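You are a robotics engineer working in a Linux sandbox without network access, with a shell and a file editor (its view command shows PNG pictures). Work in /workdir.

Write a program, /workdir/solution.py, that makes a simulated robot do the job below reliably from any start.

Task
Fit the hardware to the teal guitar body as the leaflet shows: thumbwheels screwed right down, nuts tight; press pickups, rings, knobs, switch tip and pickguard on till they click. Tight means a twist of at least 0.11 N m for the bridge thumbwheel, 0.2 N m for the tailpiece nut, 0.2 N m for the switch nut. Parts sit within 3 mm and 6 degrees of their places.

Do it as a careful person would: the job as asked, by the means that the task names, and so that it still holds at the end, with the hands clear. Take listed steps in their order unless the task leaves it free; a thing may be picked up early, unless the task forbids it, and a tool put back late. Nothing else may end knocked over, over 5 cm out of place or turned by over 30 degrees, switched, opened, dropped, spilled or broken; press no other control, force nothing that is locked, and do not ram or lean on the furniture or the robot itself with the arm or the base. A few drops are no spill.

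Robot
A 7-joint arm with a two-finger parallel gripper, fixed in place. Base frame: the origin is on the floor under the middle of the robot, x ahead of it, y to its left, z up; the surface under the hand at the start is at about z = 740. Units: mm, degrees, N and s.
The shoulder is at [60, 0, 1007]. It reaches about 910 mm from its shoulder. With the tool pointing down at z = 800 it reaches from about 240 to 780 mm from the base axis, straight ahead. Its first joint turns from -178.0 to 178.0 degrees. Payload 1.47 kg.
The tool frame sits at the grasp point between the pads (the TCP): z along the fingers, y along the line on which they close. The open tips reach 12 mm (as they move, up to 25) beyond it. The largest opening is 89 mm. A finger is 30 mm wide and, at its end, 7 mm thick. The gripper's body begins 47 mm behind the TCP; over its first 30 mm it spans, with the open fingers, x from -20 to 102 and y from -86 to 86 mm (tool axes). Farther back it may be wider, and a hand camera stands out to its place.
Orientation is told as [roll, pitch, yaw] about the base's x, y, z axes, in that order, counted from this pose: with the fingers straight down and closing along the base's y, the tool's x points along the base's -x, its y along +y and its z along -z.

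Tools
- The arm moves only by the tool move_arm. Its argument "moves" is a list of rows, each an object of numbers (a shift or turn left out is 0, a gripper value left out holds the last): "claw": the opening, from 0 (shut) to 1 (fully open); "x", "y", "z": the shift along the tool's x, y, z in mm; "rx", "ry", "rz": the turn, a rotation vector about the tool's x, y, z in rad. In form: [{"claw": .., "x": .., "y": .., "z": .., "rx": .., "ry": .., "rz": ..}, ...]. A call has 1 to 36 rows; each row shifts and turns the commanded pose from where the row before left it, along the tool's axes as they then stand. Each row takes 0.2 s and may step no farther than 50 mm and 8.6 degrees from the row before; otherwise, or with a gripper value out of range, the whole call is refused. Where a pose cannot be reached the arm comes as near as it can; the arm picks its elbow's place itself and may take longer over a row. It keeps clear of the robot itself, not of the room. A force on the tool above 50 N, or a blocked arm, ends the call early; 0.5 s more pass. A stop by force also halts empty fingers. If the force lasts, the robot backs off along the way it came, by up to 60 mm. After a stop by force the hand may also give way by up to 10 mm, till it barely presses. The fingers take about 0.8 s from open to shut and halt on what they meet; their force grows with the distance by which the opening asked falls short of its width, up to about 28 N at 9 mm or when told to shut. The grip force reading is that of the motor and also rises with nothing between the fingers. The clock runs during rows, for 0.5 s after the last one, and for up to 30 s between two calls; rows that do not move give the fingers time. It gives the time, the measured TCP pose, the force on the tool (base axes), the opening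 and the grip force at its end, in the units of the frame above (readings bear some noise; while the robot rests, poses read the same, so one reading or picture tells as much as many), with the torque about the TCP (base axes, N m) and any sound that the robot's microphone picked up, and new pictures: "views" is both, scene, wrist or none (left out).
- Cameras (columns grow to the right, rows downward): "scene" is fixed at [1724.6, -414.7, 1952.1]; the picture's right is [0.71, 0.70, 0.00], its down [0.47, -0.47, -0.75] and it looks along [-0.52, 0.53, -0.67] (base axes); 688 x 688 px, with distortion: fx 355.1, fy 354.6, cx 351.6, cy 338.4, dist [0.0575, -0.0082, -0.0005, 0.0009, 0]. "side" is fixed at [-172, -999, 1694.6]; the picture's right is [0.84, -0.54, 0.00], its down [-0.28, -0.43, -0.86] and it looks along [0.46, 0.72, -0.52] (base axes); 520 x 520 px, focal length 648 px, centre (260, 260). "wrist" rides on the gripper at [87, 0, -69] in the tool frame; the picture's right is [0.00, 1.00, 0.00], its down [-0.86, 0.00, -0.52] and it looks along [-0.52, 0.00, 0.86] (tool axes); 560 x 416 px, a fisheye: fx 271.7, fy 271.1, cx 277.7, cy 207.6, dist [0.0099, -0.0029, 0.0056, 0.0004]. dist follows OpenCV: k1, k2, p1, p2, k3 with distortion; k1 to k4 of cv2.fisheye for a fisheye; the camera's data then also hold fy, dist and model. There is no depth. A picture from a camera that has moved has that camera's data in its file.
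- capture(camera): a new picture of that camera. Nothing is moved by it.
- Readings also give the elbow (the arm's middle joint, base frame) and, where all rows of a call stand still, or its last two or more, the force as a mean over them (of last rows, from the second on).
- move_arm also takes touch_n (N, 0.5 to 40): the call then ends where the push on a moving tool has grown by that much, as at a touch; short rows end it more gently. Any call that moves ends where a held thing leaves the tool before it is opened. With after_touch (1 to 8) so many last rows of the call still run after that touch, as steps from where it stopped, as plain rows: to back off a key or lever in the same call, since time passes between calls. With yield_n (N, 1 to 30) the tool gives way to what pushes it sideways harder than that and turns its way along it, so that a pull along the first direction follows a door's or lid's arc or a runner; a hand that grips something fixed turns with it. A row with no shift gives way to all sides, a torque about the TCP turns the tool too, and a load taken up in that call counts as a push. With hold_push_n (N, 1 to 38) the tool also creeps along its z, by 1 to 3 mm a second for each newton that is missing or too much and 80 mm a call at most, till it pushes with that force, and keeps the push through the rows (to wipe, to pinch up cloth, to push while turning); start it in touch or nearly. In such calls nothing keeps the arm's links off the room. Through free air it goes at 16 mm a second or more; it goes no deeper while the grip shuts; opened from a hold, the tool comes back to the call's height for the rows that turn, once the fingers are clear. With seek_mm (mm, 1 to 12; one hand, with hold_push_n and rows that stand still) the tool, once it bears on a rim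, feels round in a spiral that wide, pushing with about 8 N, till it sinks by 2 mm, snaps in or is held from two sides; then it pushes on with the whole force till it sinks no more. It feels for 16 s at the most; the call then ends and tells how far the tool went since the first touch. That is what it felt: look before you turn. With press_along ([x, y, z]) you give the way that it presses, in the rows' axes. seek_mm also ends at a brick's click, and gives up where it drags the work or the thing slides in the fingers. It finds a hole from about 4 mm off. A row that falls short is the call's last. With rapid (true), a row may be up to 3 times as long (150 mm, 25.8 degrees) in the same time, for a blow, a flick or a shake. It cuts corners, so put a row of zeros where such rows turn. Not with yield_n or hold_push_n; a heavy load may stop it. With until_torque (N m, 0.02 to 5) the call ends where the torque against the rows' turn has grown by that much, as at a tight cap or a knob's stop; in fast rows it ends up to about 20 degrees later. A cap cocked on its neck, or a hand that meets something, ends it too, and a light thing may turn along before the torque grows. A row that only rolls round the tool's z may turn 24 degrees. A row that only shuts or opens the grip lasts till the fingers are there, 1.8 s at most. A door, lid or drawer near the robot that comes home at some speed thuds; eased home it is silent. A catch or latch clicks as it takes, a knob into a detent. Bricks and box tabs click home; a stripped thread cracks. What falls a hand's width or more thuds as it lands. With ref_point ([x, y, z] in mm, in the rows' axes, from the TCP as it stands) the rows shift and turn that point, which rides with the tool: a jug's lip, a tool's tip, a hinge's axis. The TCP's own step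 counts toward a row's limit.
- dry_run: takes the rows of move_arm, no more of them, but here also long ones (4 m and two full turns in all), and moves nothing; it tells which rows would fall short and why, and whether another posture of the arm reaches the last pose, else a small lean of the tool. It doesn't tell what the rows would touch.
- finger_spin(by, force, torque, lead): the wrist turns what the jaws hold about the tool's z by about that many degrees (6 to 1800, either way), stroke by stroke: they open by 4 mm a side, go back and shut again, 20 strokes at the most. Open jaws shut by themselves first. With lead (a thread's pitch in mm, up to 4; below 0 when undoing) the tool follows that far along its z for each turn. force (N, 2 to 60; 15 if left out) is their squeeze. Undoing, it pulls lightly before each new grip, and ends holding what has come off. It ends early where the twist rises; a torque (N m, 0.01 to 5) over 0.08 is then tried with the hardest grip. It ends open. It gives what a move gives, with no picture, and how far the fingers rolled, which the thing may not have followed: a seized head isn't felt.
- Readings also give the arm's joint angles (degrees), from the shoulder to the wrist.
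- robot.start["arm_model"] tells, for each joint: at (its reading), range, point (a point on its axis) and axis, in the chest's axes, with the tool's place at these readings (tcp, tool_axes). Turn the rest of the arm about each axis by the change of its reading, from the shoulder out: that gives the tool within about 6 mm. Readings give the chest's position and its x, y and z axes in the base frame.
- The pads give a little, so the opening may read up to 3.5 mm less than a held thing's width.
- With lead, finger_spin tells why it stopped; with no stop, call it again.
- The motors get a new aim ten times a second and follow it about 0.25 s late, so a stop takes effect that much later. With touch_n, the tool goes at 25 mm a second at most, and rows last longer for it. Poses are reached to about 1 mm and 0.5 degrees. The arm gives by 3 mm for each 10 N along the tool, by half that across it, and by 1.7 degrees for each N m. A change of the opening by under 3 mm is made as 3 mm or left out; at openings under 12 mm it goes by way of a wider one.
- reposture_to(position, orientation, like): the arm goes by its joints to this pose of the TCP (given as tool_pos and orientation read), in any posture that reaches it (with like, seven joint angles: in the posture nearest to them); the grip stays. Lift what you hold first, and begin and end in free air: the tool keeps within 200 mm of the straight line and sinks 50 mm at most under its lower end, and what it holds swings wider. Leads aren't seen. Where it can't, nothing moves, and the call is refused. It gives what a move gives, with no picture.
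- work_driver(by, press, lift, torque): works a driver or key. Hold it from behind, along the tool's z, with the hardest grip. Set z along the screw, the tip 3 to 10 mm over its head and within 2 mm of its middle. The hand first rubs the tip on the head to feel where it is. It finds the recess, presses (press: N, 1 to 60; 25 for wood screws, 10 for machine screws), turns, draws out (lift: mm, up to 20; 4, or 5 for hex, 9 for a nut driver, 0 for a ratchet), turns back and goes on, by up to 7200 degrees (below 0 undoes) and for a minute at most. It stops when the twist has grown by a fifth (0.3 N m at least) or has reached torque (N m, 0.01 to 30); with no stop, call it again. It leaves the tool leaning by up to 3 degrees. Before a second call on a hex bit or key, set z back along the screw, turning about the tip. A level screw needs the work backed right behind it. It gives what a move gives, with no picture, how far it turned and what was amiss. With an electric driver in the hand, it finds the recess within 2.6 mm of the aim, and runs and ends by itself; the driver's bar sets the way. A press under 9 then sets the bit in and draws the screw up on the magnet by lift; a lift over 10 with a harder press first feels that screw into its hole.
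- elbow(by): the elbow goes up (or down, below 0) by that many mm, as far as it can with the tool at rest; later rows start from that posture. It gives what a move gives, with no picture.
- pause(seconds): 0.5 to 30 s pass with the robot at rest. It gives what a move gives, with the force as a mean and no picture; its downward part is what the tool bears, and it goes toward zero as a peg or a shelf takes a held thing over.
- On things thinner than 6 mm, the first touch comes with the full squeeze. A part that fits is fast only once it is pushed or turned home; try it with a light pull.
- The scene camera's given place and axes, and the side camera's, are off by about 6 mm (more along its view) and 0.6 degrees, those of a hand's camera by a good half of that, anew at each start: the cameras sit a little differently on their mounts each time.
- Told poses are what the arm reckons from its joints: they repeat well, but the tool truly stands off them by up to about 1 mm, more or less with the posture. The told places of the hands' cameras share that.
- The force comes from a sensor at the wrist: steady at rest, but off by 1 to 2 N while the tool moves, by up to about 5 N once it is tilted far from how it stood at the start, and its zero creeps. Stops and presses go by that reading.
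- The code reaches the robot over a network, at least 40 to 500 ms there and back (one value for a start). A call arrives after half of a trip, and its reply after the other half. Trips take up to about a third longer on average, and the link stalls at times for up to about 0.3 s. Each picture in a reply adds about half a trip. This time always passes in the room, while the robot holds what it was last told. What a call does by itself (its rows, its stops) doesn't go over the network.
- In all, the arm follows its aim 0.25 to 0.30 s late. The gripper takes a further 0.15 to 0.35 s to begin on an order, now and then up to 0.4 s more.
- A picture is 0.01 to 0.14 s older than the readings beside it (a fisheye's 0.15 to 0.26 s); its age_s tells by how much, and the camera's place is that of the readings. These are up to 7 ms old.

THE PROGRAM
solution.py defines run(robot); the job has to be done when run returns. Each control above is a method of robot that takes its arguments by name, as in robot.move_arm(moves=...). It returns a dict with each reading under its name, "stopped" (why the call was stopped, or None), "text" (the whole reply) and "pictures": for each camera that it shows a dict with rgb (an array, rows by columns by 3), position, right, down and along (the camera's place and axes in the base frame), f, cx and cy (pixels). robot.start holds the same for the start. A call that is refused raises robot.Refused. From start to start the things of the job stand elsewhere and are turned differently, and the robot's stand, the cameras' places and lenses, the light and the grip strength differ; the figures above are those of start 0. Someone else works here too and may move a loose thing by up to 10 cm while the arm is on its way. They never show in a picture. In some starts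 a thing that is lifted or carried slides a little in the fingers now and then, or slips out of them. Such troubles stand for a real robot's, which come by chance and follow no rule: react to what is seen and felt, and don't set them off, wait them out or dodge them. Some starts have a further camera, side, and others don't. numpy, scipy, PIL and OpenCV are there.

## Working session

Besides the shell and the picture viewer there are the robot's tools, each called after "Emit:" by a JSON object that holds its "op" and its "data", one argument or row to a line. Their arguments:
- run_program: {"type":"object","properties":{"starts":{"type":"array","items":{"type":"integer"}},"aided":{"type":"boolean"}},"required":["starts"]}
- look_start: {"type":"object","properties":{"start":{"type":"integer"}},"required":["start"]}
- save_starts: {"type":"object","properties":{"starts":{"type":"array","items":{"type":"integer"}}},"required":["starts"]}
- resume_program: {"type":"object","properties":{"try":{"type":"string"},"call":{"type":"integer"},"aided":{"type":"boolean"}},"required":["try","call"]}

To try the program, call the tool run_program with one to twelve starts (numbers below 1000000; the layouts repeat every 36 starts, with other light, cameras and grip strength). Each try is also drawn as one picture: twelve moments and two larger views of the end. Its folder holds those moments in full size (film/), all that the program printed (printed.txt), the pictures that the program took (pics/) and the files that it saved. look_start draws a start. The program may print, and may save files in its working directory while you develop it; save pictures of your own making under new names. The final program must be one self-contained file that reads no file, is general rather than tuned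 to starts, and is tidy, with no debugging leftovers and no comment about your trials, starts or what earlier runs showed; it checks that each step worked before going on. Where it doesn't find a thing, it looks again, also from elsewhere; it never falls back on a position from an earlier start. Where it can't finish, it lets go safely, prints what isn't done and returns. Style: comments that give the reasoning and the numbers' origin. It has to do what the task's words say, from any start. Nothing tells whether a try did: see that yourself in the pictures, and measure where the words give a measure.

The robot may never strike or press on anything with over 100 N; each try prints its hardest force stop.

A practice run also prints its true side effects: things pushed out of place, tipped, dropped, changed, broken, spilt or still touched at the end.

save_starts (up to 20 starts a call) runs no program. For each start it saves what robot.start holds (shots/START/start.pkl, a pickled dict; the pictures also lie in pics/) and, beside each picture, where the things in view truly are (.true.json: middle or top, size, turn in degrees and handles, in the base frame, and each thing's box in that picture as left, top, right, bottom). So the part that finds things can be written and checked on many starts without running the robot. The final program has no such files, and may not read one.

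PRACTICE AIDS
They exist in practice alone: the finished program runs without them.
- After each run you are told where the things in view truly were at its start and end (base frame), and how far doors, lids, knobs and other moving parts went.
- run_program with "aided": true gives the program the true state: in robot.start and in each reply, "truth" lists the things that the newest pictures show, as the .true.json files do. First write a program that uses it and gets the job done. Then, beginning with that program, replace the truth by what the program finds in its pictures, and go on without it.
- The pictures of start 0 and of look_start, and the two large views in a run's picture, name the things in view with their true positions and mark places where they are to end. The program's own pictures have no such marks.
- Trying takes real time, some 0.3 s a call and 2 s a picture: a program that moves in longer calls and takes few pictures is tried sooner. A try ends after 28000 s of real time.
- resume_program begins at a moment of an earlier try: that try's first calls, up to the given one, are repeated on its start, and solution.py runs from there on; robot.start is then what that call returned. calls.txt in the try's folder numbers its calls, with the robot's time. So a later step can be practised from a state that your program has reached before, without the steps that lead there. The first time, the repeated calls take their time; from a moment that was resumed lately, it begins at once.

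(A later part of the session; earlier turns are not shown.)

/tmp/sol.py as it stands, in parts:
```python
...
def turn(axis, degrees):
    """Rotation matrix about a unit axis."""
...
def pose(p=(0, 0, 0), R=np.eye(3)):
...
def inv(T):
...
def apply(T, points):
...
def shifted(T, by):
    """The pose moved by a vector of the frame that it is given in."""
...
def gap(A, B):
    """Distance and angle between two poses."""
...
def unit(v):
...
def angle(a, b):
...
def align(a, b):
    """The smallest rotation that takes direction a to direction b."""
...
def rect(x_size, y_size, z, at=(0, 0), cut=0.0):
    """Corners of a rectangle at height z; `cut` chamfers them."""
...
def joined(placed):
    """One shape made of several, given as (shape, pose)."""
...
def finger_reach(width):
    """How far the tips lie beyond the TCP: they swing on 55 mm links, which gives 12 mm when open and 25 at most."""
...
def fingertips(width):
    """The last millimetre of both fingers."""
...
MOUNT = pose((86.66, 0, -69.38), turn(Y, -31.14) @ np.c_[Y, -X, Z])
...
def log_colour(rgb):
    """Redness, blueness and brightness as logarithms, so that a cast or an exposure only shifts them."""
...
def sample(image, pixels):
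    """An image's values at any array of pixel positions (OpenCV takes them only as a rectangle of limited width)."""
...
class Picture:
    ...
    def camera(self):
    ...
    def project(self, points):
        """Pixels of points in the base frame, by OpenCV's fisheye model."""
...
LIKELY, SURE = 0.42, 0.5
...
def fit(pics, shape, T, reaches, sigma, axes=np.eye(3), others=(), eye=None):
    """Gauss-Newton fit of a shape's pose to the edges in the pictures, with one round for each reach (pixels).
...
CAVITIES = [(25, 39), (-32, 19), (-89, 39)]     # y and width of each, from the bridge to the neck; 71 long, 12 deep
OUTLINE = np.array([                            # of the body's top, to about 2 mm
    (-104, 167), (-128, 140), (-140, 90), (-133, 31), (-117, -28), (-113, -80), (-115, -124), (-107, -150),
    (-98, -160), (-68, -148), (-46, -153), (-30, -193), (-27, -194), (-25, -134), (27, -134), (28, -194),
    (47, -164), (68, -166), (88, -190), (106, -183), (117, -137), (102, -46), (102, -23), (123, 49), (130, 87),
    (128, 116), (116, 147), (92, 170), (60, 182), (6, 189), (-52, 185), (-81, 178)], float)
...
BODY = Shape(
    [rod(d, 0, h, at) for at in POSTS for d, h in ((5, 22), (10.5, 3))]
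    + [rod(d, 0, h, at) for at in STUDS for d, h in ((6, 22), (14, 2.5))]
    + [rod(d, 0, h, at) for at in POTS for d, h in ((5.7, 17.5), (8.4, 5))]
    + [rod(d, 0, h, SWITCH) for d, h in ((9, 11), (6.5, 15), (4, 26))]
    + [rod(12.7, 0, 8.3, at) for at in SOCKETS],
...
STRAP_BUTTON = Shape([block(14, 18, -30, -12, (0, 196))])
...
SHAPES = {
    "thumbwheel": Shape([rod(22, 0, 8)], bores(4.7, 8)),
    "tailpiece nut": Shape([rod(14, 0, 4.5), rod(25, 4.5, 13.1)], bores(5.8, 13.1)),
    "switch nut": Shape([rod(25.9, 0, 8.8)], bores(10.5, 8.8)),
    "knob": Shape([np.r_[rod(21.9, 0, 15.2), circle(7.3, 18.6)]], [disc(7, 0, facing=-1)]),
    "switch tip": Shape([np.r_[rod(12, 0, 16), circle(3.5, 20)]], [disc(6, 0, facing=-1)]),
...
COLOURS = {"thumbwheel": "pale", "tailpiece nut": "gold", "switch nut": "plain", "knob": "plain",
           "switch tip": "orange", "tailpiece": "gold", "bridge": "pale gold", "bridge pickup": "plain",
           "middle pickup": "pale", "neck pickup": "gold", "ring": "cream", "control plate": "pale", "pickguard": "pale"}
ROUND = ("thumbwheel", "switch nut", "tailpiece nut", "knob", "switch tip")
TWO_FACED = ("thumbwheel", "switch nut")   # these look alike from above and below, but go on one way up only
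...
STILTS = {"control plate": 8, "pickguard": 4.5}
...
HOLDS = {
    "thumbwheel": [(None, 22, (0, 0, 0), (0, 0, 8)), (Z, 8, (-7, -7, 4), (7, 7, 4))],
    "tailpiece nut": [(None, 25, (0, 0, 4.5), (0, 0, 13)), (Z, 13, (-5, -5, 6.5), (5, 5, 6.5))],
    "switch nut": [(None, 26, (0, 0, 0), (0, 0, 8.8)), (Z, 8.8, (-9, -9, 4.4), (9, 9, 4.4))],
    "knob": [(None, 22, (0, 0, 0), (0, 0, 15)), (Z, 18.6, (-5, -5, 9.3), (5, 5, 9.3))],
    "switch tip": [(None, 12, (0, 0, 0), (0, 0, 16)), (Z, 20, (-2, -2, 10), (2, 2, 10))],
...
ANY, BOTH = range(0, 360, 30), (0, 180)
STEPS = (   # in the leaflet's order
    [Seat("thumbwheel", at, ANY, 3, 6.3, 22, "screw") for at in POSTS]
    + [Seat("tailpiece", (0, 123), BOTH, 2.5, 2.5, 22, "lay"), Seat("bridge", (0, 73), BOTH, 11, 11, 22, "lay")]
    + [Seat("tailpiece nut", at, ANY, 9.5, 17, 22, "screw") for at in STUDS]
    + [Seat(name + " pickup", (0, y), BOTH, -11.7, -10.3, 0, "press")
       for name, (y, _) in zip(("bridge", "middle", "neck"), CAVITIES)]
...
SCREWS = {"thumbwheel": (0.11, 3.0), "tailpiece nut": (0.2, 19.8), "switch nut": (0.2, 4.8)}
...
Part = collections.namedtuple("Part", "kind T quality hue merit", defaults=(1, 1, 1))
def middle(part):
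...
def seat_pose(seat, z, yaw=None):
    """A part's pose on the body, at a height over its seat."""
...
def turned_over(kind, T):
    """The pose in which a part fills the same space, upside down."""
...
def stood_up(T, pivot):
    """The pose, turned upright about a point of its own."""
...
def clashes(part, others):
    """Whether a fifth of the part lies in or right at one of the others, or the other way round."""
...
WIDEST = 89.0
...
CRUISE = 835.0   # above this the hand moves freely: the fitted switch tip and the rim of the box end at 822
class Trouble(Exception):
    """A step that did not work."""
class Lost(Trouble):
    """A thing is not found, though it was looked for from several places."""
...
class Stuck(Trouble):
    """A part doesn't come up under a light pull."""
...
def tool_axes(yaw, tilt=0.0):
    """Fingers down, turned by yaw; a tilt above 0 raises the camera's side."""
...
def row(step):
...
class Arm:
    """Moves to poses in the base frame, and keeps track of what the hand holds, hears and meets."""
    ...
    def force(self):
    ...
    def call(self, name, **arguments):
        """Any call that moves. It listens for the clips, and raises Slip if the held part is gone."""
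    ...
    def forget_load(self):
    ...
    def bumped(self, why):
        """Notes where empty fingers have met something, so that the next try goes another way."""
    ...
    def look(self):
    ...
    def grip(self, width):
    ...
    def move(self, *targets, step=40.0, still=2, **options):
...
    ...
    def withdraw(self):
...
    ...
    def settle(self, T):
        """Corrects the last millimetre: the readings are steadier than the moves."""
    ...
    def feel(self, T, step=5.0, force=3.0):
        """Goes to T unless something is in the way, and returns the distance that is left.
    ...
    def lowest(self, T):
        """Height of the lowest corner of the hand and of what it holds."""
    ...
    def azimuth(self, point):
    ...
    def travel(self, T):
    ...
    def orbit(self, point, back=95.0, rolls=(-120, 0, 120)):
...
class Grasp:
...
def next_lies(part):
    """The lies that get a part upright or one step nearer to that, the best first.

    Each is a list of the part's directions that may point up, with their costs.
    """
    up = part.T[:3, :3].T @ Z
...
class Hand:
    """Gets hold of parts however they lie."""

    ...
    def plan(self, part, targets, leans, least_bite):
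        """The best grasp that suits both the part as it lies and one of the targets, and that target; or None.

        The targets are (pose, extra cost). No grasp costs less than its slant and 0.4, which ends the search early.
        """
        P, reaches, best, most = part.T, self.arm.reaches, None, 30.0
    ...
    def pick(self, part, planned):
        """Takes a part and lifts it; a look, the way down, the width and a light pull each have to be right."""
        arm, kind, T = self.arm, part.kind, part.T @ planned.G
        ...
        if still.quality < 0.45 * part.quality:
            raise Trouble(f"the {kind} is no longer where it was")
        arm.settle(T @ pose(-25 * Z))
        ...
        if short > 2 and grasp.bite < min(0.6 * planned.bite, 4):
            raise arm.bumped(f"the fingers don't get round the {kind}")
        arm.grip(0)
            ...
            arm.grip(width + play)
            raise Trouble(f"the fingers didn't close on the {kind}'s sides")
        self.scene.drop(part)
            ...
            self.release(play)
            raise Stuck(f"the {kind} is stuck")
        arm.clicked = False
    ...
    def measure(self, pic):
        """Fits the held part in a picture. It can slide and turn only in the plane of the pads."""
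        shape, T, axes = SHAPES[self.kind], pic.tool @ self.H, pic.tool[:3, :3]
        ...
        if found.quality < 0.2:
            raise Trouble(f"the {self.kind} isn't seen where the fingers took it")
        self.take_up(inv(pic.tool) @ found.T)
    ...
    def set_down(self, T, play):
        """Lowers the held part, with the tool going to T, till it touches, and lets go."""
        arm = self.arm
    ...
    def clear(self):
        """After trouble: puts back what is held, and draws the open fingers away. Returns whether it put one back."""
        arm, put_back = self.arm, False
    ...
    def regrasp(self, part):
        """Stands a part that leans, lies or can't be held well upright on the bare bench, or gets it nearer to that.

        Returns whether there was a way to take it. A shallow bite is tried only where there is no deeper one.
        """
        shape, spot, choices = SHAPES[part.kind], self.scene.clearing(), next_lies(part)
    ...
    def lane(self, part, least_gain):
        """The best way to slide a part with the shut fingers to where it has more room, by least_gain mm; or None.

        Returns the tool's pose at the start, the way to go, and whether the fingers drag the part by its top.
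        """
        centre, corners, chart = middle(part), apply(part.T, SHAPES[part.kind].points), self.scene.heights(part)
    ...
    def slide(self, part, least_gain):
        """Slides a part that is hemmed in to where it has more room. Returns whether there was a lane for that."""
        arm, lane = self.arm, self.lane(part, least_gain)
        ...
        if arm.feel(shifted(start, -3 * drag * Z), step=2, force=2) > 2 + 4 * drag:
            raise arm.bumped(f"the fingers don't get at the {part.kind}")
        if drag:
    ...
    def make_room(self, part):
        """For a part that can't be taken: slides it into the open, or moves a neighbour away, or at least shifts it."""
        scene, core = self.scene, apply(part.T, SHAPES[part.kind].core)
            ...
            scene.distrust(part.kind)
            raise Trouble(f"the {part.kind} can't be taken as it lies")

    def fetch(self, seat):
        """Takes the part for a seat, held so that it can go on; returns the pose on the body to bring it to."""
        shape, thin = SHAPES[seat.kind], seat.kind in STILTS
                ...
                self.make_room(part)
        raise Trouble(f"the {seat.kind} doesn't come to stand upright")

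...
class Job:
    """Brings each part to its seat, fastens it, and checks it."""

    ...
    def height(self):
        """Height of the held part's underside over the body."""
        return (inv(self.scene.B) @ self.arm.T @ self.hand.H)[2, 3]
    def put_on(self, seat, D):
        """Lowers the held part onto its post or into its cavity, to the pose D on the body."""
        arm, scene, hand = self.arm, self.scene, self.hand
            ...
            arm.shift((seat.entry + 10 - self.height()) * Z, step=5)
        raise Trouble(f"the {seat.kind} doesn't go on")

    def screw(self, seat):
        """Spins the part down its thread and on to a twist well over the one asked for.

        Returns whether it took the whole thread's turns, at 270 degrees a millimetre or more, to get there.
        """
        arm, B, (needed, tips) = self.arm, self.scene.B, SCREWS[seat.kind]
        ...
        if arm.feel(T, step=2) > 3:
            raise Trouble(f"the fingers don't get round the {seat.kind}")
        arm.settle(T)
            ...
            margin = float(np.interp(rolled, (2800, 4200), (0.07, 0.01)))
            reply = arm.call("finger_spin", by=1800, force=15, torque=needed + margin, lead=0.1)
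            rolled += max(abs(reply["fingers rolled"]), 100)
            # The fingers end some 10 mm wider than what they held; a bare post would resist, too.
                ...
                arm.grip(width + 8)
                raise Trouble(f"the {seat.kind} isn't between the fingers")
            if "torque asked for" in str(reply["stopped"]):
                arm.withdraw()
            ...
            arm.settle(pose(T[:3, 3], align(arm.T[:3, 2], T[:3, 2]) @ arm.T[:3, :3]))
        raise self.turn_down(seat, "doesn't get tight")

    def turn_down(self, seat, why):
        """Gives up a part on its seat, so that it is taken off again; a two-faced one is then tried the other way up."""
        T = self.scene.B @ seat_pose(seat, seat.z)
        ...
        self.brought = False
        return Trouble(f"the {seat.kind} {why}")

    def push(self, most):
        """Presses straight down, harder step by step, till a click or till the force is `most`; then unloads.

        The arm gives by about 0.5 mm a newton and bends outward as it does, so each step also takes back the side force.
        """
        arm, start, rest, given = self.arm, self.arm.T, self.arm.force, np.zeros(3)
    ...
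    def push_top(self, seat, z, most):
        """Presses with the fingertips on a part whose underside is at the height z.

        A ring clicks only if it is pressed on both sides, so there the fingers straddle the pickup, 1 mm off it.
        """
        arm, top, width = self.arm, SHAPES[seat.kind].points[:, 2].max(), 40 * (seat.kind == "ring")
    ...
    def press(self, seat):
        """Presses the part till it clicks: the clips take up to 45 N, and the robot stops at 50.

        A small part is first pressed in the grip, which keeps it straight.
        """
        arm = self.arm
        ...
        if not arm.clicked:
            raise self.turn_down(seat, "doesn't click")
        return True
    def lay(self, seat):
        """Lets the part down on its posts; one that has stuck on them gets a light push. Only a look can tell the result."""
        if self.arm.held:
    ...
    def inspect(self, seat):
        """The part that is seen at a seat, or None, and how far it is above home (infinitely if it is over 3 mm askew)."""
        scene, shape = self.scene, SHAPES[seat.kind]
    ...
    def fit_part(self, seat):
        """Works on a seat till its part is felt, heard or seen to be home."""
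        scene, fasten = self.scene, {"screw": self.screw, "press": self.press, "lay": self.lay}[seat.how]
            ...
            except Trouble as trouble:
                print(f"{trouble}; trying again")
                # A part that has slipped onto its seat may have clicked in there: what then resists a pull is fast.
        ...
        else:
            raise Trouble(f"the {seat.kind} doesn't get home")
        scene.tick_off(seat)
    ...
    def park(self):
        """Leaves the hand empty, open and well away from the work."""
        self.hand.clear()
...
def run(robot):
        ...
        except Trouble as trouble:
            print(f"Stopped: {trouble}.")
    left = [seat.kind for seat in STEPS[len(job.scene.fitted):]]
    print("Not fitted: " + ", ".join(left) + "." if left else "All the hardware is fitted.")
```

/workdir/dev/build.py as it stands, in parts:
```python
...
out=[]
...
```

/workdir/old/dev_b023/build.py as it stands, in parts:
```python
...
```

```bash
        """Straight lines through the targets, then still rows for the arm to catch up. Returns why it was stopped."""
        rows = [r for start, end in zip((self.T, *targets), targets) for r in rows_between(start, end, step)] + [{}] * still
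        for first in range(0, len(rows), 36):
            if self.call("move_arm", moves=rows[first:first + 36], **options)["stopped"]:
                break
        return self.last["stopped"]

    def shift(self, by, **options):
        return self.move(shifted(self.T, by), **options)

    def withdraw(self):
        """Draws the fingers back along their length, by as much as they can reach round a part."""
        self.move(self.T @ pose(-25 * Z), step=10)

    def settle(self, T):
        """Corrects the last millimetre: the readings are steadier than the moves."""
        for _ in range(3):
            if np.all(np.less(gap(T, self.T), (0.25, 0.3))):
                break
            self.move(T)

    def feel(self, T, step=5.0, force=3.0):
        """Goes to T unless something is in the way, and returns the distance that is left.

        The force wanders by 1 to 2 N on the move, so a stop counts only if it comes again at the same place.
        """
        for attempt in range(5):
            before = self.T
            if not self.move(T, step=step, touch_n=force) or (attempt and gap(before, self.T)[0] < 0.8):
                break
        return gap(T, self.T)[0]

    def lowest(self, T):
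        """Height of the lowest corner of the hand and of what it holds."""
        tips = rect(30, self.width + 14, finger_reach(self.width))
        return apply(T, np.r_[tips, HAND, self.load])[:, 2].min()

    def raised(self, T, floor):
        """A reachable pose over T with all of the hand above the floor; far out it lies nearer to the base."""
        rise = floor - self.lowest(T)
        if rise <= 0:
            return T
        inward = -unit((T[:3, 3] - self.points[0]) * (1, 1, 0))
        for back in range(0, 161, 20):
            high = shifted(T, rise * Z + back * inward)
            if self.posture(high) is not None:
                return high
        raise Trouble("a pose is out of reach")

    def clear(self, T):
        """Whether the hand keeps off the tall things in any roll: the camera sweeps 135 mm, the fingers 60."""
        x, y, z = apply(inv(T), self.tall).T
        return not np.any((z < 30) & (np.hypot(x, y) < np.where(z < -35, 135, 60)))

    def reposture(self, T, q):
        """Goes to T in the posture nearest to q; returns whether the robot found a way."""
        told = nudged(T, -np.mean(self.offsets, 0)) if self.offsets else T
        angles = Rotation.from_matrix(told[:3, :3] @ DOWN).as_euler("xyz", degrees=True)
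        try:
            self.call("reposture_to", position=told[:3, 3].tolist(), orientation=angles.tolist(),
                      like=np.clip(q, *self.limits.T).tolist())
        except Refusal:
            return False
        return True

    def swing(self, T, direct=False):
        """Goes over T by the joints, rising first by as much as that path sags. Returns whether it got there."""
        floor = CRUISE
        for _ in range(4):
            start, end = self.raised(self.T, floor), self.raised(T, floor)
            first, last = self.posture(start, self.q), self.posture(end)
            if last is None:
                raise Trouble("a pose is out of reach")
            path = [self.forward(q)[0] for q in np.linspace(self.q if first is None else first, last, 12)]
            sag = CRUISE - min(map(self.lowest, path))
            if sag < 4:
                break
            floor += sag + 2
        if not direct and gap(start, end)[0] > 100 and not all(map(self.clear, path)):
            return False
        if gap(start, self.T)[0] > 4:
            self.move(start, still=0)
        if self.reposture(end, last):
            return True
        # The robot refuses a way that bulges by over 200 mm, so a wide one is gone in three legs.
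        return (all(self.reposture(self.forward(q)[0], q) for q in np.linspace(self.q, last, 4)[1:3])
                and self.reposture(end, last))

    def azimuth(self, point):
        return np.degrees(np.arctan2(point[1], point[0] - self.points[0, 0]))

    def travel(self, T):
        """Up, across by the joints (if need be by way of a pose nearer to the base), and down to T by feel."""
        if not self.swing(T):
            azimuth = self.azimuth((self.T[:3, 3] + T[:3, 3]) / 2)
            self.swing(pose(self.points[0] + turn(Z, azimuth) @ (420, 0, -70), tool_axes(azimuth + 180)), True)
            if not self.swing(T, True):
                raise Trouble("the arm finds no way to a pose")
        if self.lowest(T) <= CRUISE - 15:
            self.move(self.raised(T, CRUISE - 5), still=1)
            if self.feel(T, force=4) > 3 and self.last["stopped"]:
                raise self.bumped("the hand met something on its way down")
        elif gap(T, self.T)[0] > 3:
            self.move(T)

    def orbit(self, point, back=95.0, rolls=(-120, 0, 120)):
        """Pictures of a point from all round, with the TCP `back` mm from it.

        Only the wrist rolls, which carries the camera in a circle and adds no error of the other joints.
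        The hand leans where it can't reach otherwise, or would sweep through something tall.
        """
        rolls = sorted(rolls, reverse=bool(self.q[6] > 0))
        for lean in range(0, 61, 8):
            R = tool_axes(self.azimuth(point) + 180, lean)
            T = pose(point - back * R[:, 2], R)
            T = T @ pose(-max(0, CRUISE - 10 - self.lowest(T)) / -R[2, 2] * Z)
            q = self.posture(T)
            if q is not None and q[3] > 30 and self.clear(T):
                break
        self.travel(T @ pose(R=turn(Z, rolls[0])))
        pics = []
        for change in np.diff(rolls, prepend=rolls[0]):
            count = int(abs(change) // 23) + 1   # a row that only rolls may turn 24 degrees
            self.call("move_arm", moves=[{"rz": float(np.radians(change) / count)}] * count + [{}] * 2)
            pics.append(self.look())
        return pics
E
sed -i 's/^import itertools$/import itertools\nimport re/' p1_geom.py
cat > p6_grasp.py <<'E'
from p5_arm import *

# ---------------------------------------------------------------- Grasps

SIDES = np.arange(-14, 14.1, 1.0)   # shifts of a grasp along the tool's x that are tried: half a finger's width


def hand_room(T, width, play, points):
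    """For each of the SIDES, how far the hand at T must draw back (0 or below) to clear the points.

    The fingers come in `play` mm wider than the width, and shut to it.
    """
    x, y, z = apply(inv(T), points).T
    shut, wide = width / 2, min(width + play, WIDEST) / 2
    y, tip, room = np.abs(y), max(finger_reach(2 * shut), finger_reach(2 * wide)), np.zeros(len(SIDES))
    # Fingertips, their ribs, two pairs of links, the body, and the camera and wrist, each with a margin.
    for x0, x1, y0, y1, front in ((-16, 16, shut - 0.5, wide + 8, tip + 1), (-12, 12, shut, wide + 14.5, tip - 15),
                                  (-19, 19, -1, wide + 28, tip - 33), (-23, 23, -1, wide + 44, -25),
                                  (-24, 106, -1, 88, -42), (-50, 125, -1, 88, -74)):
        near = (y > y0) & (y < y1) & (z < front) & (x > x0 + SIDES[0]) & (x < x1 + SIDES[-1])
        across = x[near] - SIDES[:, None]
        room = np.minimum(room, np.where((across > x0) & (across < x1), z[near] - front, 0).min(1, initial=0))
    return room


def hand_fits(T, width, play, points):
    return hand_room(T, width, play, points)[len(SIDES) // 2] == 0


class Grasp:
    """A way to hold a part: the tool's pose G in the part's frame, and points on the two faces that the pads may take."""

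    def __init__(self, G, width, faces, handicap=0.0, play=0.0):
        self.G, self.width, self.faces, self.handicap, self.play = G, width, faces, handicap, play

    def room(self, P, points, play):
        """The hand's room with the part at P."""
        return hand_room(P @ self.G, self.width, play, points)

    def holds(self, sides=0.0, room=0.0):
        """The bite, which is how deep the part reaches in between both pads, and a cost that prefers a deep, central hold."""
        x, _, z = np.moveaxis(apply(inv(self.G), self.faces), -1, 0)
        x, z = x - np.reshape(sides, (-1, 1, 1)), z - np.reshape(room, (-1, 1, 1))
        depth = np.minimum(finger_reach(self.width) - z, 15 - np.abs(x))
        bite, on = np.maximum(depth.max(2).min(1), 0.01), (depth > 0) + 1e-9
        x_on, z_on = (np.average(a, (1, 2), on) for a in (x, z))
        return bite, 6 / bite + (np.hypot(x_on - x.mean((1, 2)), z_on - z.mean((1, 2))) + 0.5 * np.abs(x_on)) / 20

    @property
    def bite(self):
        return self.holds()[0][0]

    def best(self, room, play):
        """The best of the shifted and drawn back grasps, its bite and its cost."""
        bite, cost = self.holds(SIDES, room)
        k = cost.argmin()
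        return Grasp(self.G @ pose((SIDES[k], 0, room[k])), self.width, self.faces, self.handicap, play), bite[k], cost[k]

    def slant(self, *poses):
        """The cost of leaning the hand, with the part at each of the poses; past 77 degrees the wrist would come too low."""
        leans = [np.degrees(np.arccos(np.clip(-P[2, :3] @ self.G[:3, 2], -1, 1))) for P in poses]
        return self.handicap + sum((lean / 40) ** 2 if lean < 77 else np.inf for lean in leans)


def grasps(kind, P, leans):
    """All ways to turn the hand to a part that lies at P, each as deep as is of use.

    The hand may lean about the closing line, and take a long part off its middle. On the thin plates, whose edges
    are as good as lines, it may also cant about their length; that adds reach.
    """
    up = P[:3, :3].T @ Z
    cants = (0, -5, 5, -10, 10, -13, 13) if kind in STILTS else (0,)
    for rank, (axis, width, low, high) in enumerate(HOLDS[kind]):
        low, high = np.array(low, float), np.array(high, float)
        lines = [np.linspace(a, b, min(int(b - a) + 1, 44 if b - a > 40 else 12)) for a, b in zip(low, high)]
        plane = np.stack(np.meshgrid(*lines), -1).reshape(-1, 3)
        if axis is None:
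            level = unit(np.cross(Z, up)) if abs(up[2]) < 0.995 else X
            closings = [turn(Z, a) @ level for a in range(0, 360, 15)]
        else:
            closings = [axis, -axis]
        slides = [s for s in (0, -20, 20, -40, 40, -60, 60) if abs(s) <= high[0] - 10 or s == 0]
        # The closing line has to be roughly level, and the fingers have to come from above.
        for closing in (c for c in closings if abs(c @ up) < 0.6):
            faces = np.array([plane + closing * width / 2, plane - closing * width / 2])
            straight = -Z if abs(closing[2]) < 0.5 else Y
            for lean, cant in itertools.product(leans, cants):
                R = turn(X, cant) @ np.c_[np.cross(closing, straight), closing, straight] @ turn(Y, lean)
                for slide in slides if R[:, 2] @ up < -0.28 else ():
                    centre = (low + high) / 2 + slide * X
                    near = faces[:, np.abs((plane - centre) @ R[:, 0]) < 15]
                    depth = min(((near - centre) @ R[:, 2]).max() + 2, 14)
                    G = pose(centre + (depth - finger_reach(width)) * R[:, 2], R)
                    yield Grasp(G, width, faces, (abs(cant) + rank) / 5)
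E
cat > p7_find.py <<'E'
from p6_grasp import *

# ---------------------------------------------------------------- Finding parts

# Heights of the bench, the body's cork mat, the trays' felt, the body's top, and the rim of the box beside the trays.
BENCH, MAT, TRAY, TOP, BOX = 740.0, 744.0, 748.0, 784.0, 822.0
SLOPES = (-27, -18, -9, 0, 9, 18, 27, 90)   # of a long part that has one end on something, or stands on end
# Maps of the bench cover all that the arm can reach of it.
CELL = 2.0
GRID = np.stack(np.meshgrid(np.arange(250, 900, CELL), np.arange(-640, 640, CELL), indexing="ij"), -1)


def judge(pics, kind, found, floors=None):
    """A fit as a Part: its edges must show, its inside must have the part's colour, and it must rest on a floor."""
    core, hues, darkest = apply(found.T, SHAPES[kind].core), [], 1.0
    for pic in pics:
        pixels = pic.project(core)
        tint = sample(pic.tint, pixels)[pic.clear(core, pixels)]
        if len(tint):
            hues += list(share(COLOURS[kind], tint))
            darkest = min(darkest, np.percentile(tint[:, 2], 25))
    hue = float(np.mean(hues)) if hues else 0.0
    if COLOURS[kind] == "plain":
        # Black parts mirror the lamp and may look grey, but not from all sides.
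        hue *= 0.6 + 0.4 * ramp(darkest, -0.6, -1.3)
    merit = found.evidence * hue ** 2
    if floors is not None:
        foot = apply(found.T, SHAPES[kind].points)[:, 2].min()
        merit *= 0.2 + 0.8 * ramp(max(min(floors) - foot, foot - max(floors)), 5, 2)
    return Part(kind, found.T, found.quality, hue, merit)


def refit(pics, kind, T, floors=None):
    """The part, fitted from a pose that is right to some 4 mm and 10 degrees."""
    return judge(pics, kind, fit(pics, SHAPES[kind], T, (4, 3, 2, 2), (4, 4, 4, 10, 10, 10)), floors)


@functools.lru_cache(None)
def lies(kind):
    """Orientations to try, so close together that no corner moves by over 4.5 mm between two."""
    radius = np.linalg.norm(SHAPES[kind].points[:, :2], axis=1).max()
    found = []
    for tilt in RESTS[kind]:
        count = 20 * np.sin(np.radians(tilt)) + 1 if kind in ROUND else 2 * np.pi * radius / 4.5
        half = kind not in ROUND and kind not in STILTS and tilt % 180 == 0   # both ends are alike
        yaws = np.linspace(0, 180 if half else 360, int(count / (1 + half)), endpoint=False)
        found += [turn(Z, yaw) @ turn(X, tilt) for yaw in yaws]
    return found


def rough_poses(pics, kind, spot, floors, radius, slopes):
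    """For each way to lie, the pose near a spot whose edges and colour best match the pictures; the best first.

    Over so short a way a shift of the part only shifts its picture, so each orientation is projected but once.
    """
    def flat_index(pixels):
        return (np.round(pixels) @ (1, COLUMNS)).astype(int)

    shape, steps = SHAPES[kind], np.arange(-radius, radius + 0.1, 2.0 if radius < 12 else 3.0)
    shifts = np.stack(np.meshgrid(steps, steps, np.subtract(floors, floors[0])), -1).reshape(-1, 3)
    centre, views, scored = np.r_[spot[:2], floors[0] + 8], [], []
    for pic in pics:
        hue = share(COLOURS[kind], pic.tint)
        edges = pic.directions * (0.3 + 0.7 * cv2.dilate(hue, np.ones((5, 5))))
        views.append((pic, hue.ravel(), edges.ravel(), flat_index(pic.project(centre + shifts) - pic.project(centre))[:, None]))
    for level, slope in itertools.product(lies(kind), slopes):
        R = turn(np.cross(Z, level[:, 0]), slope) @ level
        T = pose(np.r_[spot[:2], floors[0] - ((shape.points - shape.middle) @ level[2]).min()] - R @ shape.middle, R)
        by_edges = by_hue = 0
        for pic, hue, edges, moved in views:
            shown = shape.facing(apply(inv(T), pic.camera[:3, 3]))
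            few = shown[::len(shown) // 70 + 1]
            points = np.r_[shape.points[few], shape.points[few] + 0.1 * shape.spans[few], shape.core[:30]]
            pixels, ahead, core = np.split(pic.project(apply(T, points)), [len(few), 2 * len(few)])
            along = np.conj((unit(ahead - pixels) @ (1, 1j)) ** 2).astype(np.complex64)
            weight = np.linalg.norm(shape.spans[shown], axis=1).sum() ** 0.5 / len(few)
            by_edges -= (edges.take(flat_index(pixels) + moved, mode="clip") @ along).real * weight
            by_hue += hue.take(flat_index(core) + moved, mode="clip").mean(1)
        score = by_edges * by_hue ** 2
        scored.append((score.max(), shifted(T, shifts[score.argmax()])))
    return [T for _, T in sorted(scored, key=lambda pair: -pair[0])]


def search(pics, kind, spot, floors, radius, keep=6, slopes=(0,)):
    """Fits of a part that lies near a spot on one of the floors, the best first."""
    # The best rough poses are fitted, and the best of each other tilt as well.
    seeds = rough_poses(pics, kind, spot, floors, radius, slopes)
    tilts = [round(T[2, 2], 1 if any(slopes) else 2) for T in seeds]
    floors = (BENCH, max(floors)) if any(slopes) else floors
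    parts = [refit(pics, kind, T, floors) for k, T in enumerate(seeds) if k < keep or tilts[:k].count(tilts[k]) < keep // 3]
    # A fit can lock on to a neighbouring edge, so the best one is shaken and fitted again unless it is hopeless.
    if max(part.quality * part.hue for part in parts) >= 0.25:
        for step in np.random.default_rng(0).normal(size=(2 * keep, 6)) * (2, 2, 3, 0.1, 0.1, 0.05):
            parts.append(refit(pics, kind, nudged(max(parts, key=lambda part: part.merit).T, step), floors))
    return sorted(parts, key=lambda part: -part.merit)


def poles(pics, kind, T):
    """How strongly a pickup's row of poles, 10 mm apart, shows on the face that is its top at T; in each picture of it."""
    for pic, y, z in itertools.product(pics, (0,) if kind == "middle pickup" else (-9, 9), (26.6, 27.1, 27.6, 28.1, 28.6)):
        line = apply(T, [(x, y, z) for x in range(-30, 31, 5)])
        if unit(pic.camera[:3, 3] - line[6]) @ T[:3, 2] > 0.15:
            light = sample(pic.tint, pic.project(line))[:, 2]
            yield abs(np.median(light[1::2] - (light[:-1:2] + light[2::2]) / 2))


def screw_heads(pics, T):
    """How much darker than the frame a ring's corners are on the face that is its top at T; in each picture of it."""
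    for pic, corner in itertools.product(pics, rect(76.7, 44.8, 8.5)):
        points = apply(T, np.r_[corner + rect(1.4, 1.4, 0), [corner, corner * (0.83, 1, 1), corner * (1, 0.71, 1)]])
        pixels = pic.project(points)
        if unit(pic.camera[:3, 3] - points[0]) @ T[:3, 2] > 0.3 and pic.clear(points, pixels).all():
            light = sample(pic.tint, pixels)[:, 2]
            yield light[5:].mean() - light[:5].min()


def right_way_up(pics, kind, T):
    """Of the two poses in which a pickup or ring fills the same space, the one whose top bears the marks.

    A face that no picture shows gets a contrast just between that of a bare face and a marked one.
    """
    def marked(U):
        if kind == "ring":
            return np.median(list(screw_heads(pics, U)) or 0.23)
        return max(poles(pics, kind, U), default=0.5 if kind == "bridge pickup" else 0.07)

    note("marks", marked(T), marked(turned_over(kind, T)))
    return max((T, turned_over(kind, T)), key=marked)


def footings(kind, floors):
    """Heights that a part's lowest point may have over these floors."""
    return np.unique(np.add.outer(floors, (0, STILTS.get(kind, 0))))


def cells(points):
    """Column and row of points in the maps."""
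    return np.round((np.asarray(points)[..., 1::-1] - GRID[0, 0, ::-1]) / CELL).astype(np.int32)


def read(chart, point):
    """A map's value at a point."""
    return chart[tuple(np.clip(cells(point)[::-1], 0, np.subtract(chart.shape, 1)))]


def patch(diameter):
    """A round kernel for the maps."""
    size = 2 * round(diameter / CELL / 2) + 1
    return cv2.getStructuringElement(cv2.MORPH_ELLIPSE, (size, size))


def grown(mask, diameter):
    return cv2.dilate(mask.astype(np.uint8), patch(diameter))


def closed(mask, diameter):
    return cv2.morphologyEx(mask.astype(np.uint8), cv2.MORPH_CLOSE, patch(diameter))


def opened(mask, kernel):
    """What is left of a mask, with its specks filled, where the kernel fits in."""
    return cv2.morphologyEx(closed(mask, 4), cv2.MORPH_OPEN, kernel)


def regions(mask):
    labels, count = ndimage.label(mask)
    return [labels == k + 1 for k in range(count)]


def paint(chart, shape, T, value=None):
    """Raises a map, under each piece of a shape, to the value (or else to the piece's top)."""
    for solid in shape.solids:
        corners = apply(T, solid.corners)
        mask = cv2.fillConvexPoly(np.zeros(chart.shape, np.uint8), cv2.convexHull(cells(corners)), 1)
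        np.maximum(chart, corners[:, 2].max() if value is None else value, out=chart, where=mask > 0)
    return chart


def without(area, parts):
    """An area's map less the ground that the parts cover."""
    covered = np.zeros(area.shape)
    for part in parts:
        paint(covered, SHAPES[part.kind], part.T, 1)
    return area * (1 - grown(covered, 4))


def mosaic(pics, height, colours):
    """For each colour a map of its mean share in the pictures, laid out on a level; and a map of what is seen.

    Near, steep views count most, since they shift things that are off that level the least.
    """
    points = np.dstack([GRID, np.broadcast_to(height, GRID.shape[:2])])
    maps, count = {c: np.zeros(GRID.shape[:2], np.float32) for c in colours}, np.zeros(GRID.shape[:2], np.float32)
    for pic in pics:
        rays = pic.camera[:3, 3] - points
        seen = np.hypot(rays[..., 0], rays[..., 1]) < 1.3 * rays[..., 2]
        pixels = pic.project(points[seen])
        clear = pic.clear(points[seen], pixels)
        seen[seen] = clear
        tint, weight = sample(pic.tint, pixels[clear]), (300 / np.linalg.norm(rays[seen], axis=1)) ** 3
        count[seen] += weight
        for colour in colours:
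            maps[colour][seen] += weight * share(colour, tint)
    return {c: m / np.maximum(count, 1e-3) for c, m in maps.items()}, count > 0


def zones(maps):
    """Three maps: what stands on the bench, the big pale things among that, and the open bench with the felt trays."""
    # No part fills a square of 98 mm, or covers 7500 square mm; trays, mat, box and leaflet do.
    raised = opened((maps["wood"] < 0.5) | (maps["felt"] > 0.2) | (maps["cream"] > 0.6), np.ones((49, 49), np.uint8))
    felt = opened(maps["felt"] > 0.5, patch(20))
    taken, bulky = closed(maps["teal"] > 0.5, 70), np.zeros_like(raised)
    for region in regions(raised):
        if felt[region].mean() < 0.4:
            taken |= grown(region, 4) & (1 - grown(felt, 80))
    for region in regions(opened(maps["plain"] > 0.5, patch(12))):
        if region.sum() * CELL ** 2 > 7500:
            bulky |= opened(ndimage.binary_fill_holes(region), patch(36))
    in_reach = (GRID[..., 0] < 820) & (np.linalg.norm(GRID, axis=2) < 910)
    return raised, bulky, (1 - (taken | grown(bulky, 20))) * in_reach


def likely_spots(maps, area, kind, count):
    """Where the maps show a patch of the part's colour and about its outline, with other colours round it."""
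    best, charts = np.full(area.shape, -1.0), [maps[COLOURS[kind]] * area]
    if COLOURS[kind] == "plain":
        charts.append(maps["dark"] * area)   # a black part may lie on a pale one
    for chart, yaw in itertools.product(charts, (0,) if kind in ROUND else range(0, 180, 10)):
        mask = paint(np.zeros((101, 101)), SHAPES[kind], pose(np.r_[GRID[50, 50], 0], turn(Z, yaw)), 1)
        rim = grown(mask, 14) - grown(mask, 4)
        best = np.maximum(best, cv2.filter2D(chart, -1, mask / mask.sum() - 0.8 * rim / rim.sum()))
    spots = []
    while len(spots) < count and best.max() > 0.18:
        spots.append(GRID[np.unravel_index(best.argmax(), best.shape)])
        best[np.linalg.norm(GRID - spots[-1], axis=2) < (16 if kind in ROUND else 25)] = 0
    return spots


def best_views(pics, point):
    """The four nearest pictures that show the ground round a point."""
    around = point + rect(30, 30, 0)
    near = sorted(pics, key=lambda pic: np.linalg.norm(pic.camera[:3, 3] - point))
    return [pic for pic in near if pic.clear(around, pic.project(around)).all()][:4]


def identify(pics, maps, area, wanted, floors, known, slopes):
    """Finds up to wanted[kind] parts in an area, other than the known ones.

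    Large parts are told first and wiped from the area; parts that look alike compete in one round.
    """
    parts = []
    for kinds in (("control plate", "pickguard", "neck pickup", "ring"),
                  ("tailpiece", "bridge pickup", "middle pickup", "bridge"), ROUND):
        rivals = []
        for kind in (k for k in kinds if wanted[k]):
            # Shadows easily mimic a small part; when little else is wanted there is time for more spots.
            spare = 4 if kind not in ROUND else 7 if len(wanted) > 2 else 22
            radius, tilts = (18, slopes) if any(slopes) and kind not in ROUND else (8, (0,))
            for spot in likely_spots(maps, area, kind, wanted[kind] + spare):
                views = best_views(pics, np.r_[spot, floors[-1]])
                if len(views) > 1:
                    rivals.append(search(views, kind, spot, footings(kind, floors), radius, 3, tilts)[0])
        for part in sorted(rivals, key=lambda part: -part.merit * part.quality ** 2):
            if (part.quality > LIKELY and part.hue > 0.4 and sum(p.kind == part.kind for p in parts) < wanted[part.kind]
                    and not clashes(part, parts + known)):
                parts.append(part)
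                area = without(area, [part])
    return parts
E
```

```text
(no output)
```

```bash
cd /workdir/dev
cat > p8_scene.py <<'E'
from p7_find import *


# ---------------------------------------------------------------- The bench

def draw_body(chart, B, top, cavity):
    """Draws the body at the pose B into a map, with one value for its top and one for its cavities."""
    outline = [cells(apply(B, np.c_[OUTLINE, np.zeros(len(OUTLINE))]))]
    cv2.fillPoly(chart, outline, top)
    cv2.polylines(chart, outline, True, top, 2)   # a margin for the outline's error
    for y, width in CAVITIES:
        cv2.fillConvexPoly(chart, cells(apply(B, rect(67, width - 4, 0, (0, y)))), cavity)
    return chart


def match_body(pics):
    """A rough pose of the body, or None: its outline, less the bare wood of the cavities, laid over the teal."""
    maps, seen = mosaic(pics, TOP, ["teal"])
    chart, best, most = (maps["teal"] - 0.4) * seen, None, 2500   # the count of cells that a fifth of the top gives
    for yaw in range(-180, 180, 3):
        mask = draw_body(np.zeros((231, 231), np.float32), pose(np.r_[GRID[115, 115], TOP], turn(Z, yaw)), 1, -1)
        score = cv2.filter2D(chart.astype(np.float32), -1, mask, borderType=cv2.BORDER_CONSTANT)
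        if score.max() > most:
            best, most = pose(np.r_[GRID[np.unravel_index(score.argmax(), score.shape)], TOP], turn(Z, yaw)), score.max()
    return best


def still_there(pics, part):
    found = refit(best_views(pics, middle(part)), part.kind, part.T)
    return found.quality > 0.45 and gap(found.T, part.T)[0] < 3


def census(parts):
    return collections.Counter(part.kind for part in parts)


class Scene:
    """What is known of the bench: the body, the parts on it, the loose parts and the lie of the land."""

    def __init__(self, arm):
        self.arm = arm
        self.B = None       # the body's pose
        self.fitted = []    # (kind, pose on the body) of the parts that are home
        self.loose = []     # the other parts, with the one that is being worked on first
        self.duds = []      # matches that can't be taken again and again, and so may be mere look-alikes
        self.stale = True   # whether things may lie where they haven't been seen
        self.surveys = 0
        self.land = np.full(GRID.shape[:2], BENCH)

    def placed(self):
        return [Part(kind, self.B @ D) for kind, D in self.fitted]

    def assembly(self):
        return [(SHAPES[kind], self.B @ D) for kind, D in self.fitted]

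    def whole(self):
        """The body with all that is fitted to it, as one shape."""
        return joined([(BODY, np.eye(4))] + [(SHAPES[kind], D) for kind, D in self.fitted])

    def wanted(self):
        return census(STEPS) - census(self.placed())

    def drop(self, part):
        self.loose = [p for p in self.loose if p is not part]

    def find_body(self):
        """Finds the body by its colour, then by its posts and cavities; the first time, these also place the camera."""
        arm, first = self.arm, self.B is None
        pics = [arm.look()] if first else []
        if first:
            # The bench between the robot and the work is bare: its wood is the reference for all colours.
            bare = np.dstack([GRID[10:85:3, 195:445:3], np.full((25, 84), BENCH)])
            arm.eye.wood = np.median(log_colour(sample(pics[0].rgb, pics[0].project(bare))), (0, 1))
        for y in (0, 0, 200, -200):
            pics = pics or arm.orbit(np.array((520, y, BENCH)), 260)
            rough = match_body(pics)
            if rough is not None:
                pics = arm.orbit(apply(rough, (-35, 30, 0)), 125, (-135, -45, 45, 135))   # amid the posts and pots
                if self.fit_body(pics, [rough, match_body(pics)], first):
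                    return
            pics = []
        raise Lost("the body isn't found")

    def fit_body(self, pics, guesses, calibrate):
        """Fits the body from round each guess, since a post may be taken for its shadow; returns whether one fit holds."""
        eye, shape, tries = self.arm.eye, self.whole(), []
        for B, shift in itertools.product([B for B in guesses if B is not None], [(0, 0, 0), *rect(10, 10, 0)]):
            if calibrate:
                eye.mount = MOUNT
            found = fit(pics, shape, shifted(B, shift), (14, 10, 8, 6, 4, 3, 2, 2), (20, 20, 0.2, 0.3, 0.3, 10),
                        eye=eye if calibrate else None)
            tries.append((found, eye.mount))
        found, eye.mount = max(tries, key=lambda pair: pair[0].quality)
        note("body", found.T, found.quality, eye.mount)
        if found.quality > LIKELY:
            self.B = found.T
        return found.quality > LIKELY

    def follow_body(self, pics, others=()):
        """The body lies loose: returns whether it is still there, and takes up small shifts.

        With its parts it matches to 0.5 or better, and to under 0.3 when it has moved. As these have play,
        the body's own posts and cavities have the last word on its pose.
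        """
        sigma = (3, 3, 0.05, 0.05, 0.05, 0.5)
        found = fit(pics, self.whole(), self.B, (6, 4, 3, 2, 2), sigma, others=others)
        note("follow", inv(self.B) @ found.T, found.quality)
        if found.quality > 0.37:
            self.B = fit(pics, BODY, found.T, (3, 2, 2), sigma, others=self.assembly() + list(others)).T
        return found.quality > 0.37

    def survey(self):
        """Looks over the whole bench for the parts that are still wanted; each new look is from elsewhere."""
        pics, (dx, dy) = [], [(0, 0), (40, -50), (-40, 50)][self.surveys % 3]
        self.surveys += 1
        # From 215 mm up a picture spans a tray, and a small part is still some 15 pixels wide.
        for x, y in ((430, -330), (630, -330), (430, 0), (575, 0), (430, 330), (630, 330)):
            pics += self.arm.orbit(np.array((x + dx * (x < 500), self.B[1, 3] + y + dy * np.sign(y), BENCH + 5)), 215)
        if not self.follow_body(pics[6:12]):
            self.find_body()
        raised, bulky, free = zones(mosaic(pics, TRAY + 4, ("wood", "felt", "cream", "teal", "plain"))[0])
        self.chart_land(raised, bulky)
        # What still lies as it was last seen is kept: a close look has told more of it than these pictures do.
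        self.loose, self.duds = ([part for part in parts if still_there(pics, part)] for parts in (self.loose, self.duds))
        self.stale, doubtful = False, list(self.duds)
        for area, floors, slopes in self.places(free):
            missing = self.wanted() - census(self.loose)
            if missing:
                known = self.placed() + self.loose + self.duds
                maps, _ = mosaic(pics, np.median(floors) + 7, {"dark", *(COLOURS[kind] for kind in missing)})
                # On the body, a part may lie on top of one of another kind.
                area = without(area, [part for part in known if part.kind in missing or floors[0] < TRAY])
                for part in identify(pics, maps, area, missing, floors, known, slopes):
                    (self.loose if part.quality > SURE else doubtful).append(part)
        # A doubtful match is worth a close look as long as its kind is wanted.
        missing = self.wanted() - census(self.loose)
        for part in sorted(doubtful, key=lambda part: -part.quality):
            if part.kind in missing and not clashes(part, self.loose):
                self.loose.append(part)
        self.duds = [part for part in self.duds if not clashes(part, self.loose)]
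        note("survey", *[f"\n    {p.kind} {middle(p).round().tolist()} tilt {angle(p.T[:3, 2], Z):.0f} q {p.quality:.2f} {p.hue:.2f}" for p in self.loose], "missing", dict(self.wanted() - census(self.loose)))

    def places(self, free):
        """Where a part may lie, the likeliest first: the area, its floors, and the part's slopes there."""
        # Beyond the trays stand the box and a tray of leads, one of which has a plug just like the switch tip.
        # These are left out, and so is the leaflet with its drawings of the parts.
        x, y = np.moveaxis(GRID - self.B[:2, 3], -1, 0)
        inside = (np.abs(y) < np.where(x < -160, 590, 480)) * (1 - grown(self.land > TRAY, 8))
        body = draw_body(np.zeros(x.shape), self.B, 1, 1)
        free, top, mat = inside * free, inside * grown(body, 24), inside * grown(self.land == MAT, 30) * (1 - body)
        near = np.max([free, top, mat], 0)
        # What has slipped out of the hand may also lie on the mat, on the body or in a cavity, or across posts and
        # fitted parts; a long part may lean on any of these.
        return ((free, (BENCH, MAT, TRAY), (0,)), (mat, (BENCH, MAT), (0,)),
                (top, np.add(TOP, (-12, 0, 4)), (0,)), (top, np.add(TOP, (10, 16, 22)), (0,)),
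                (near, np.add(TOP, (-7, 0, 7, 14)), SLOPES), (near, np.add(TOP, (-35, -28, -21, -14)), SLOPES))

    def chart_land(self, raised, bulky):
        """Maps the heights of all that stands on the bench, but for the body and the parts."""
        x, y = np.moveaxis(GRID - self.B[:2, 3], -1, 0)
        # The mat ends 222 mm from the body's middle, where the trays begin; round their felt runs a 5 mm wooden rim.
        land = np.where(grown(raised, 4) > 0, MAT, BENCH)
        land[grown(raised * (np.abs(y) > 222), 12) > 0] = TRAY
        land[(closed(bulky, 100) > 0) & (np.abs(y) > 330)] = BOX
        leaflet = (bulky > 0) & (x > 140) & (np.abs(y) < 330)
        if leaflet.any():
            # The leaflet stands behind the body and leans back by 1 in 4 from its foot.
            foot = x[leaflet].min() - 4
            sides = y[leaflet & (x < foot + 35)]
            behind = (x > foot) & (y > sides.min() - 6) & (y < sides.max() + 6)
            land[behind] = BENCH + 4 * (x[behind] - foot)
        self.land = land
        self.arm.tall = np.dstack([GRID, land])[::3, ::3][land[::3, ::3] > CRUISE]

    def heights(self, skip=None):
        """A height map of the bench with all that is on it, except one part."""
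        chart = draw_body(self.land.copy(), self.B, TOP, TOP - 12)
        loose = [(SHAPES[p.kind], p.T) for p in self.loose + self.duds if p is not skip]
        for shape, T in [(BODY, self.B), (STRAP_BUTTON, self.B)] + self.assembly() + loose + self.arm.bumps:
            paint(chart, shape, T)
        return chart

    def obstacles(self, point, skip=None):
        """Points of the height map round a place: all within reach of the fingers, fewer out to that of the wrist."""
        points = np.dstack([GRID, self.heights(skip)])
        distance = np.abs(GRID - point[:2]).max(2)
        far = points[::4, ::4][(distance[::4, ::4] > 75) & (distance[::4, ::4] < 280)]
        return np.r_[points[distance <= 75], far]

    def clearing(self):
        """The roomiest place on the bare bench near x = 400, where the hand can lean every way."""
        room = np.minimum(ndimage.distance_transform_edt(self.heights() < BENCH + 1) * CELL, 110)
        score = room - 0.15 * np.linalg.norm((GRID - (400, 0)) * (6, 1), axis=2)
        return np.r_[GRID[np.unravel_index(score.argmax(), score.shape)], BENCH]

    def close_look(self, part):
        """The part's pose from close by, or None if it isn't there any more."""
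        point, kind, shape = middle(part), part.kind, SHAPES[part.kind]
        pics = self.arm.orbit(point)
        # It may have rolled or tipped, so it is searched for afresh; but the pose that is known has its say, too.
        slope = 90 - angle(part.T[:3, 0], Z) if kind not in ROUND else 0
        if 6 < abs(slope) < 45:
            level = align(part.T[:3, 0], part.T[:3, 0] * (1, 1, 0)) @ part.T[:3, :3]
            floors = point[2] + ((shape.points - shape.middle) @ level[2]).min() + np.array((-5, 0, 5))
            found = search(pics, kind, point, floors, 21, slopes=(-slope, 0, slope))
        else:
            foot = apply(part.T, shape.points)[:, 2].min()
            floors = footings(kind, (BENCH, MAT, TRAY)) if foot < TRAY + 4 else np.add(foot, (-4, 0, 4))
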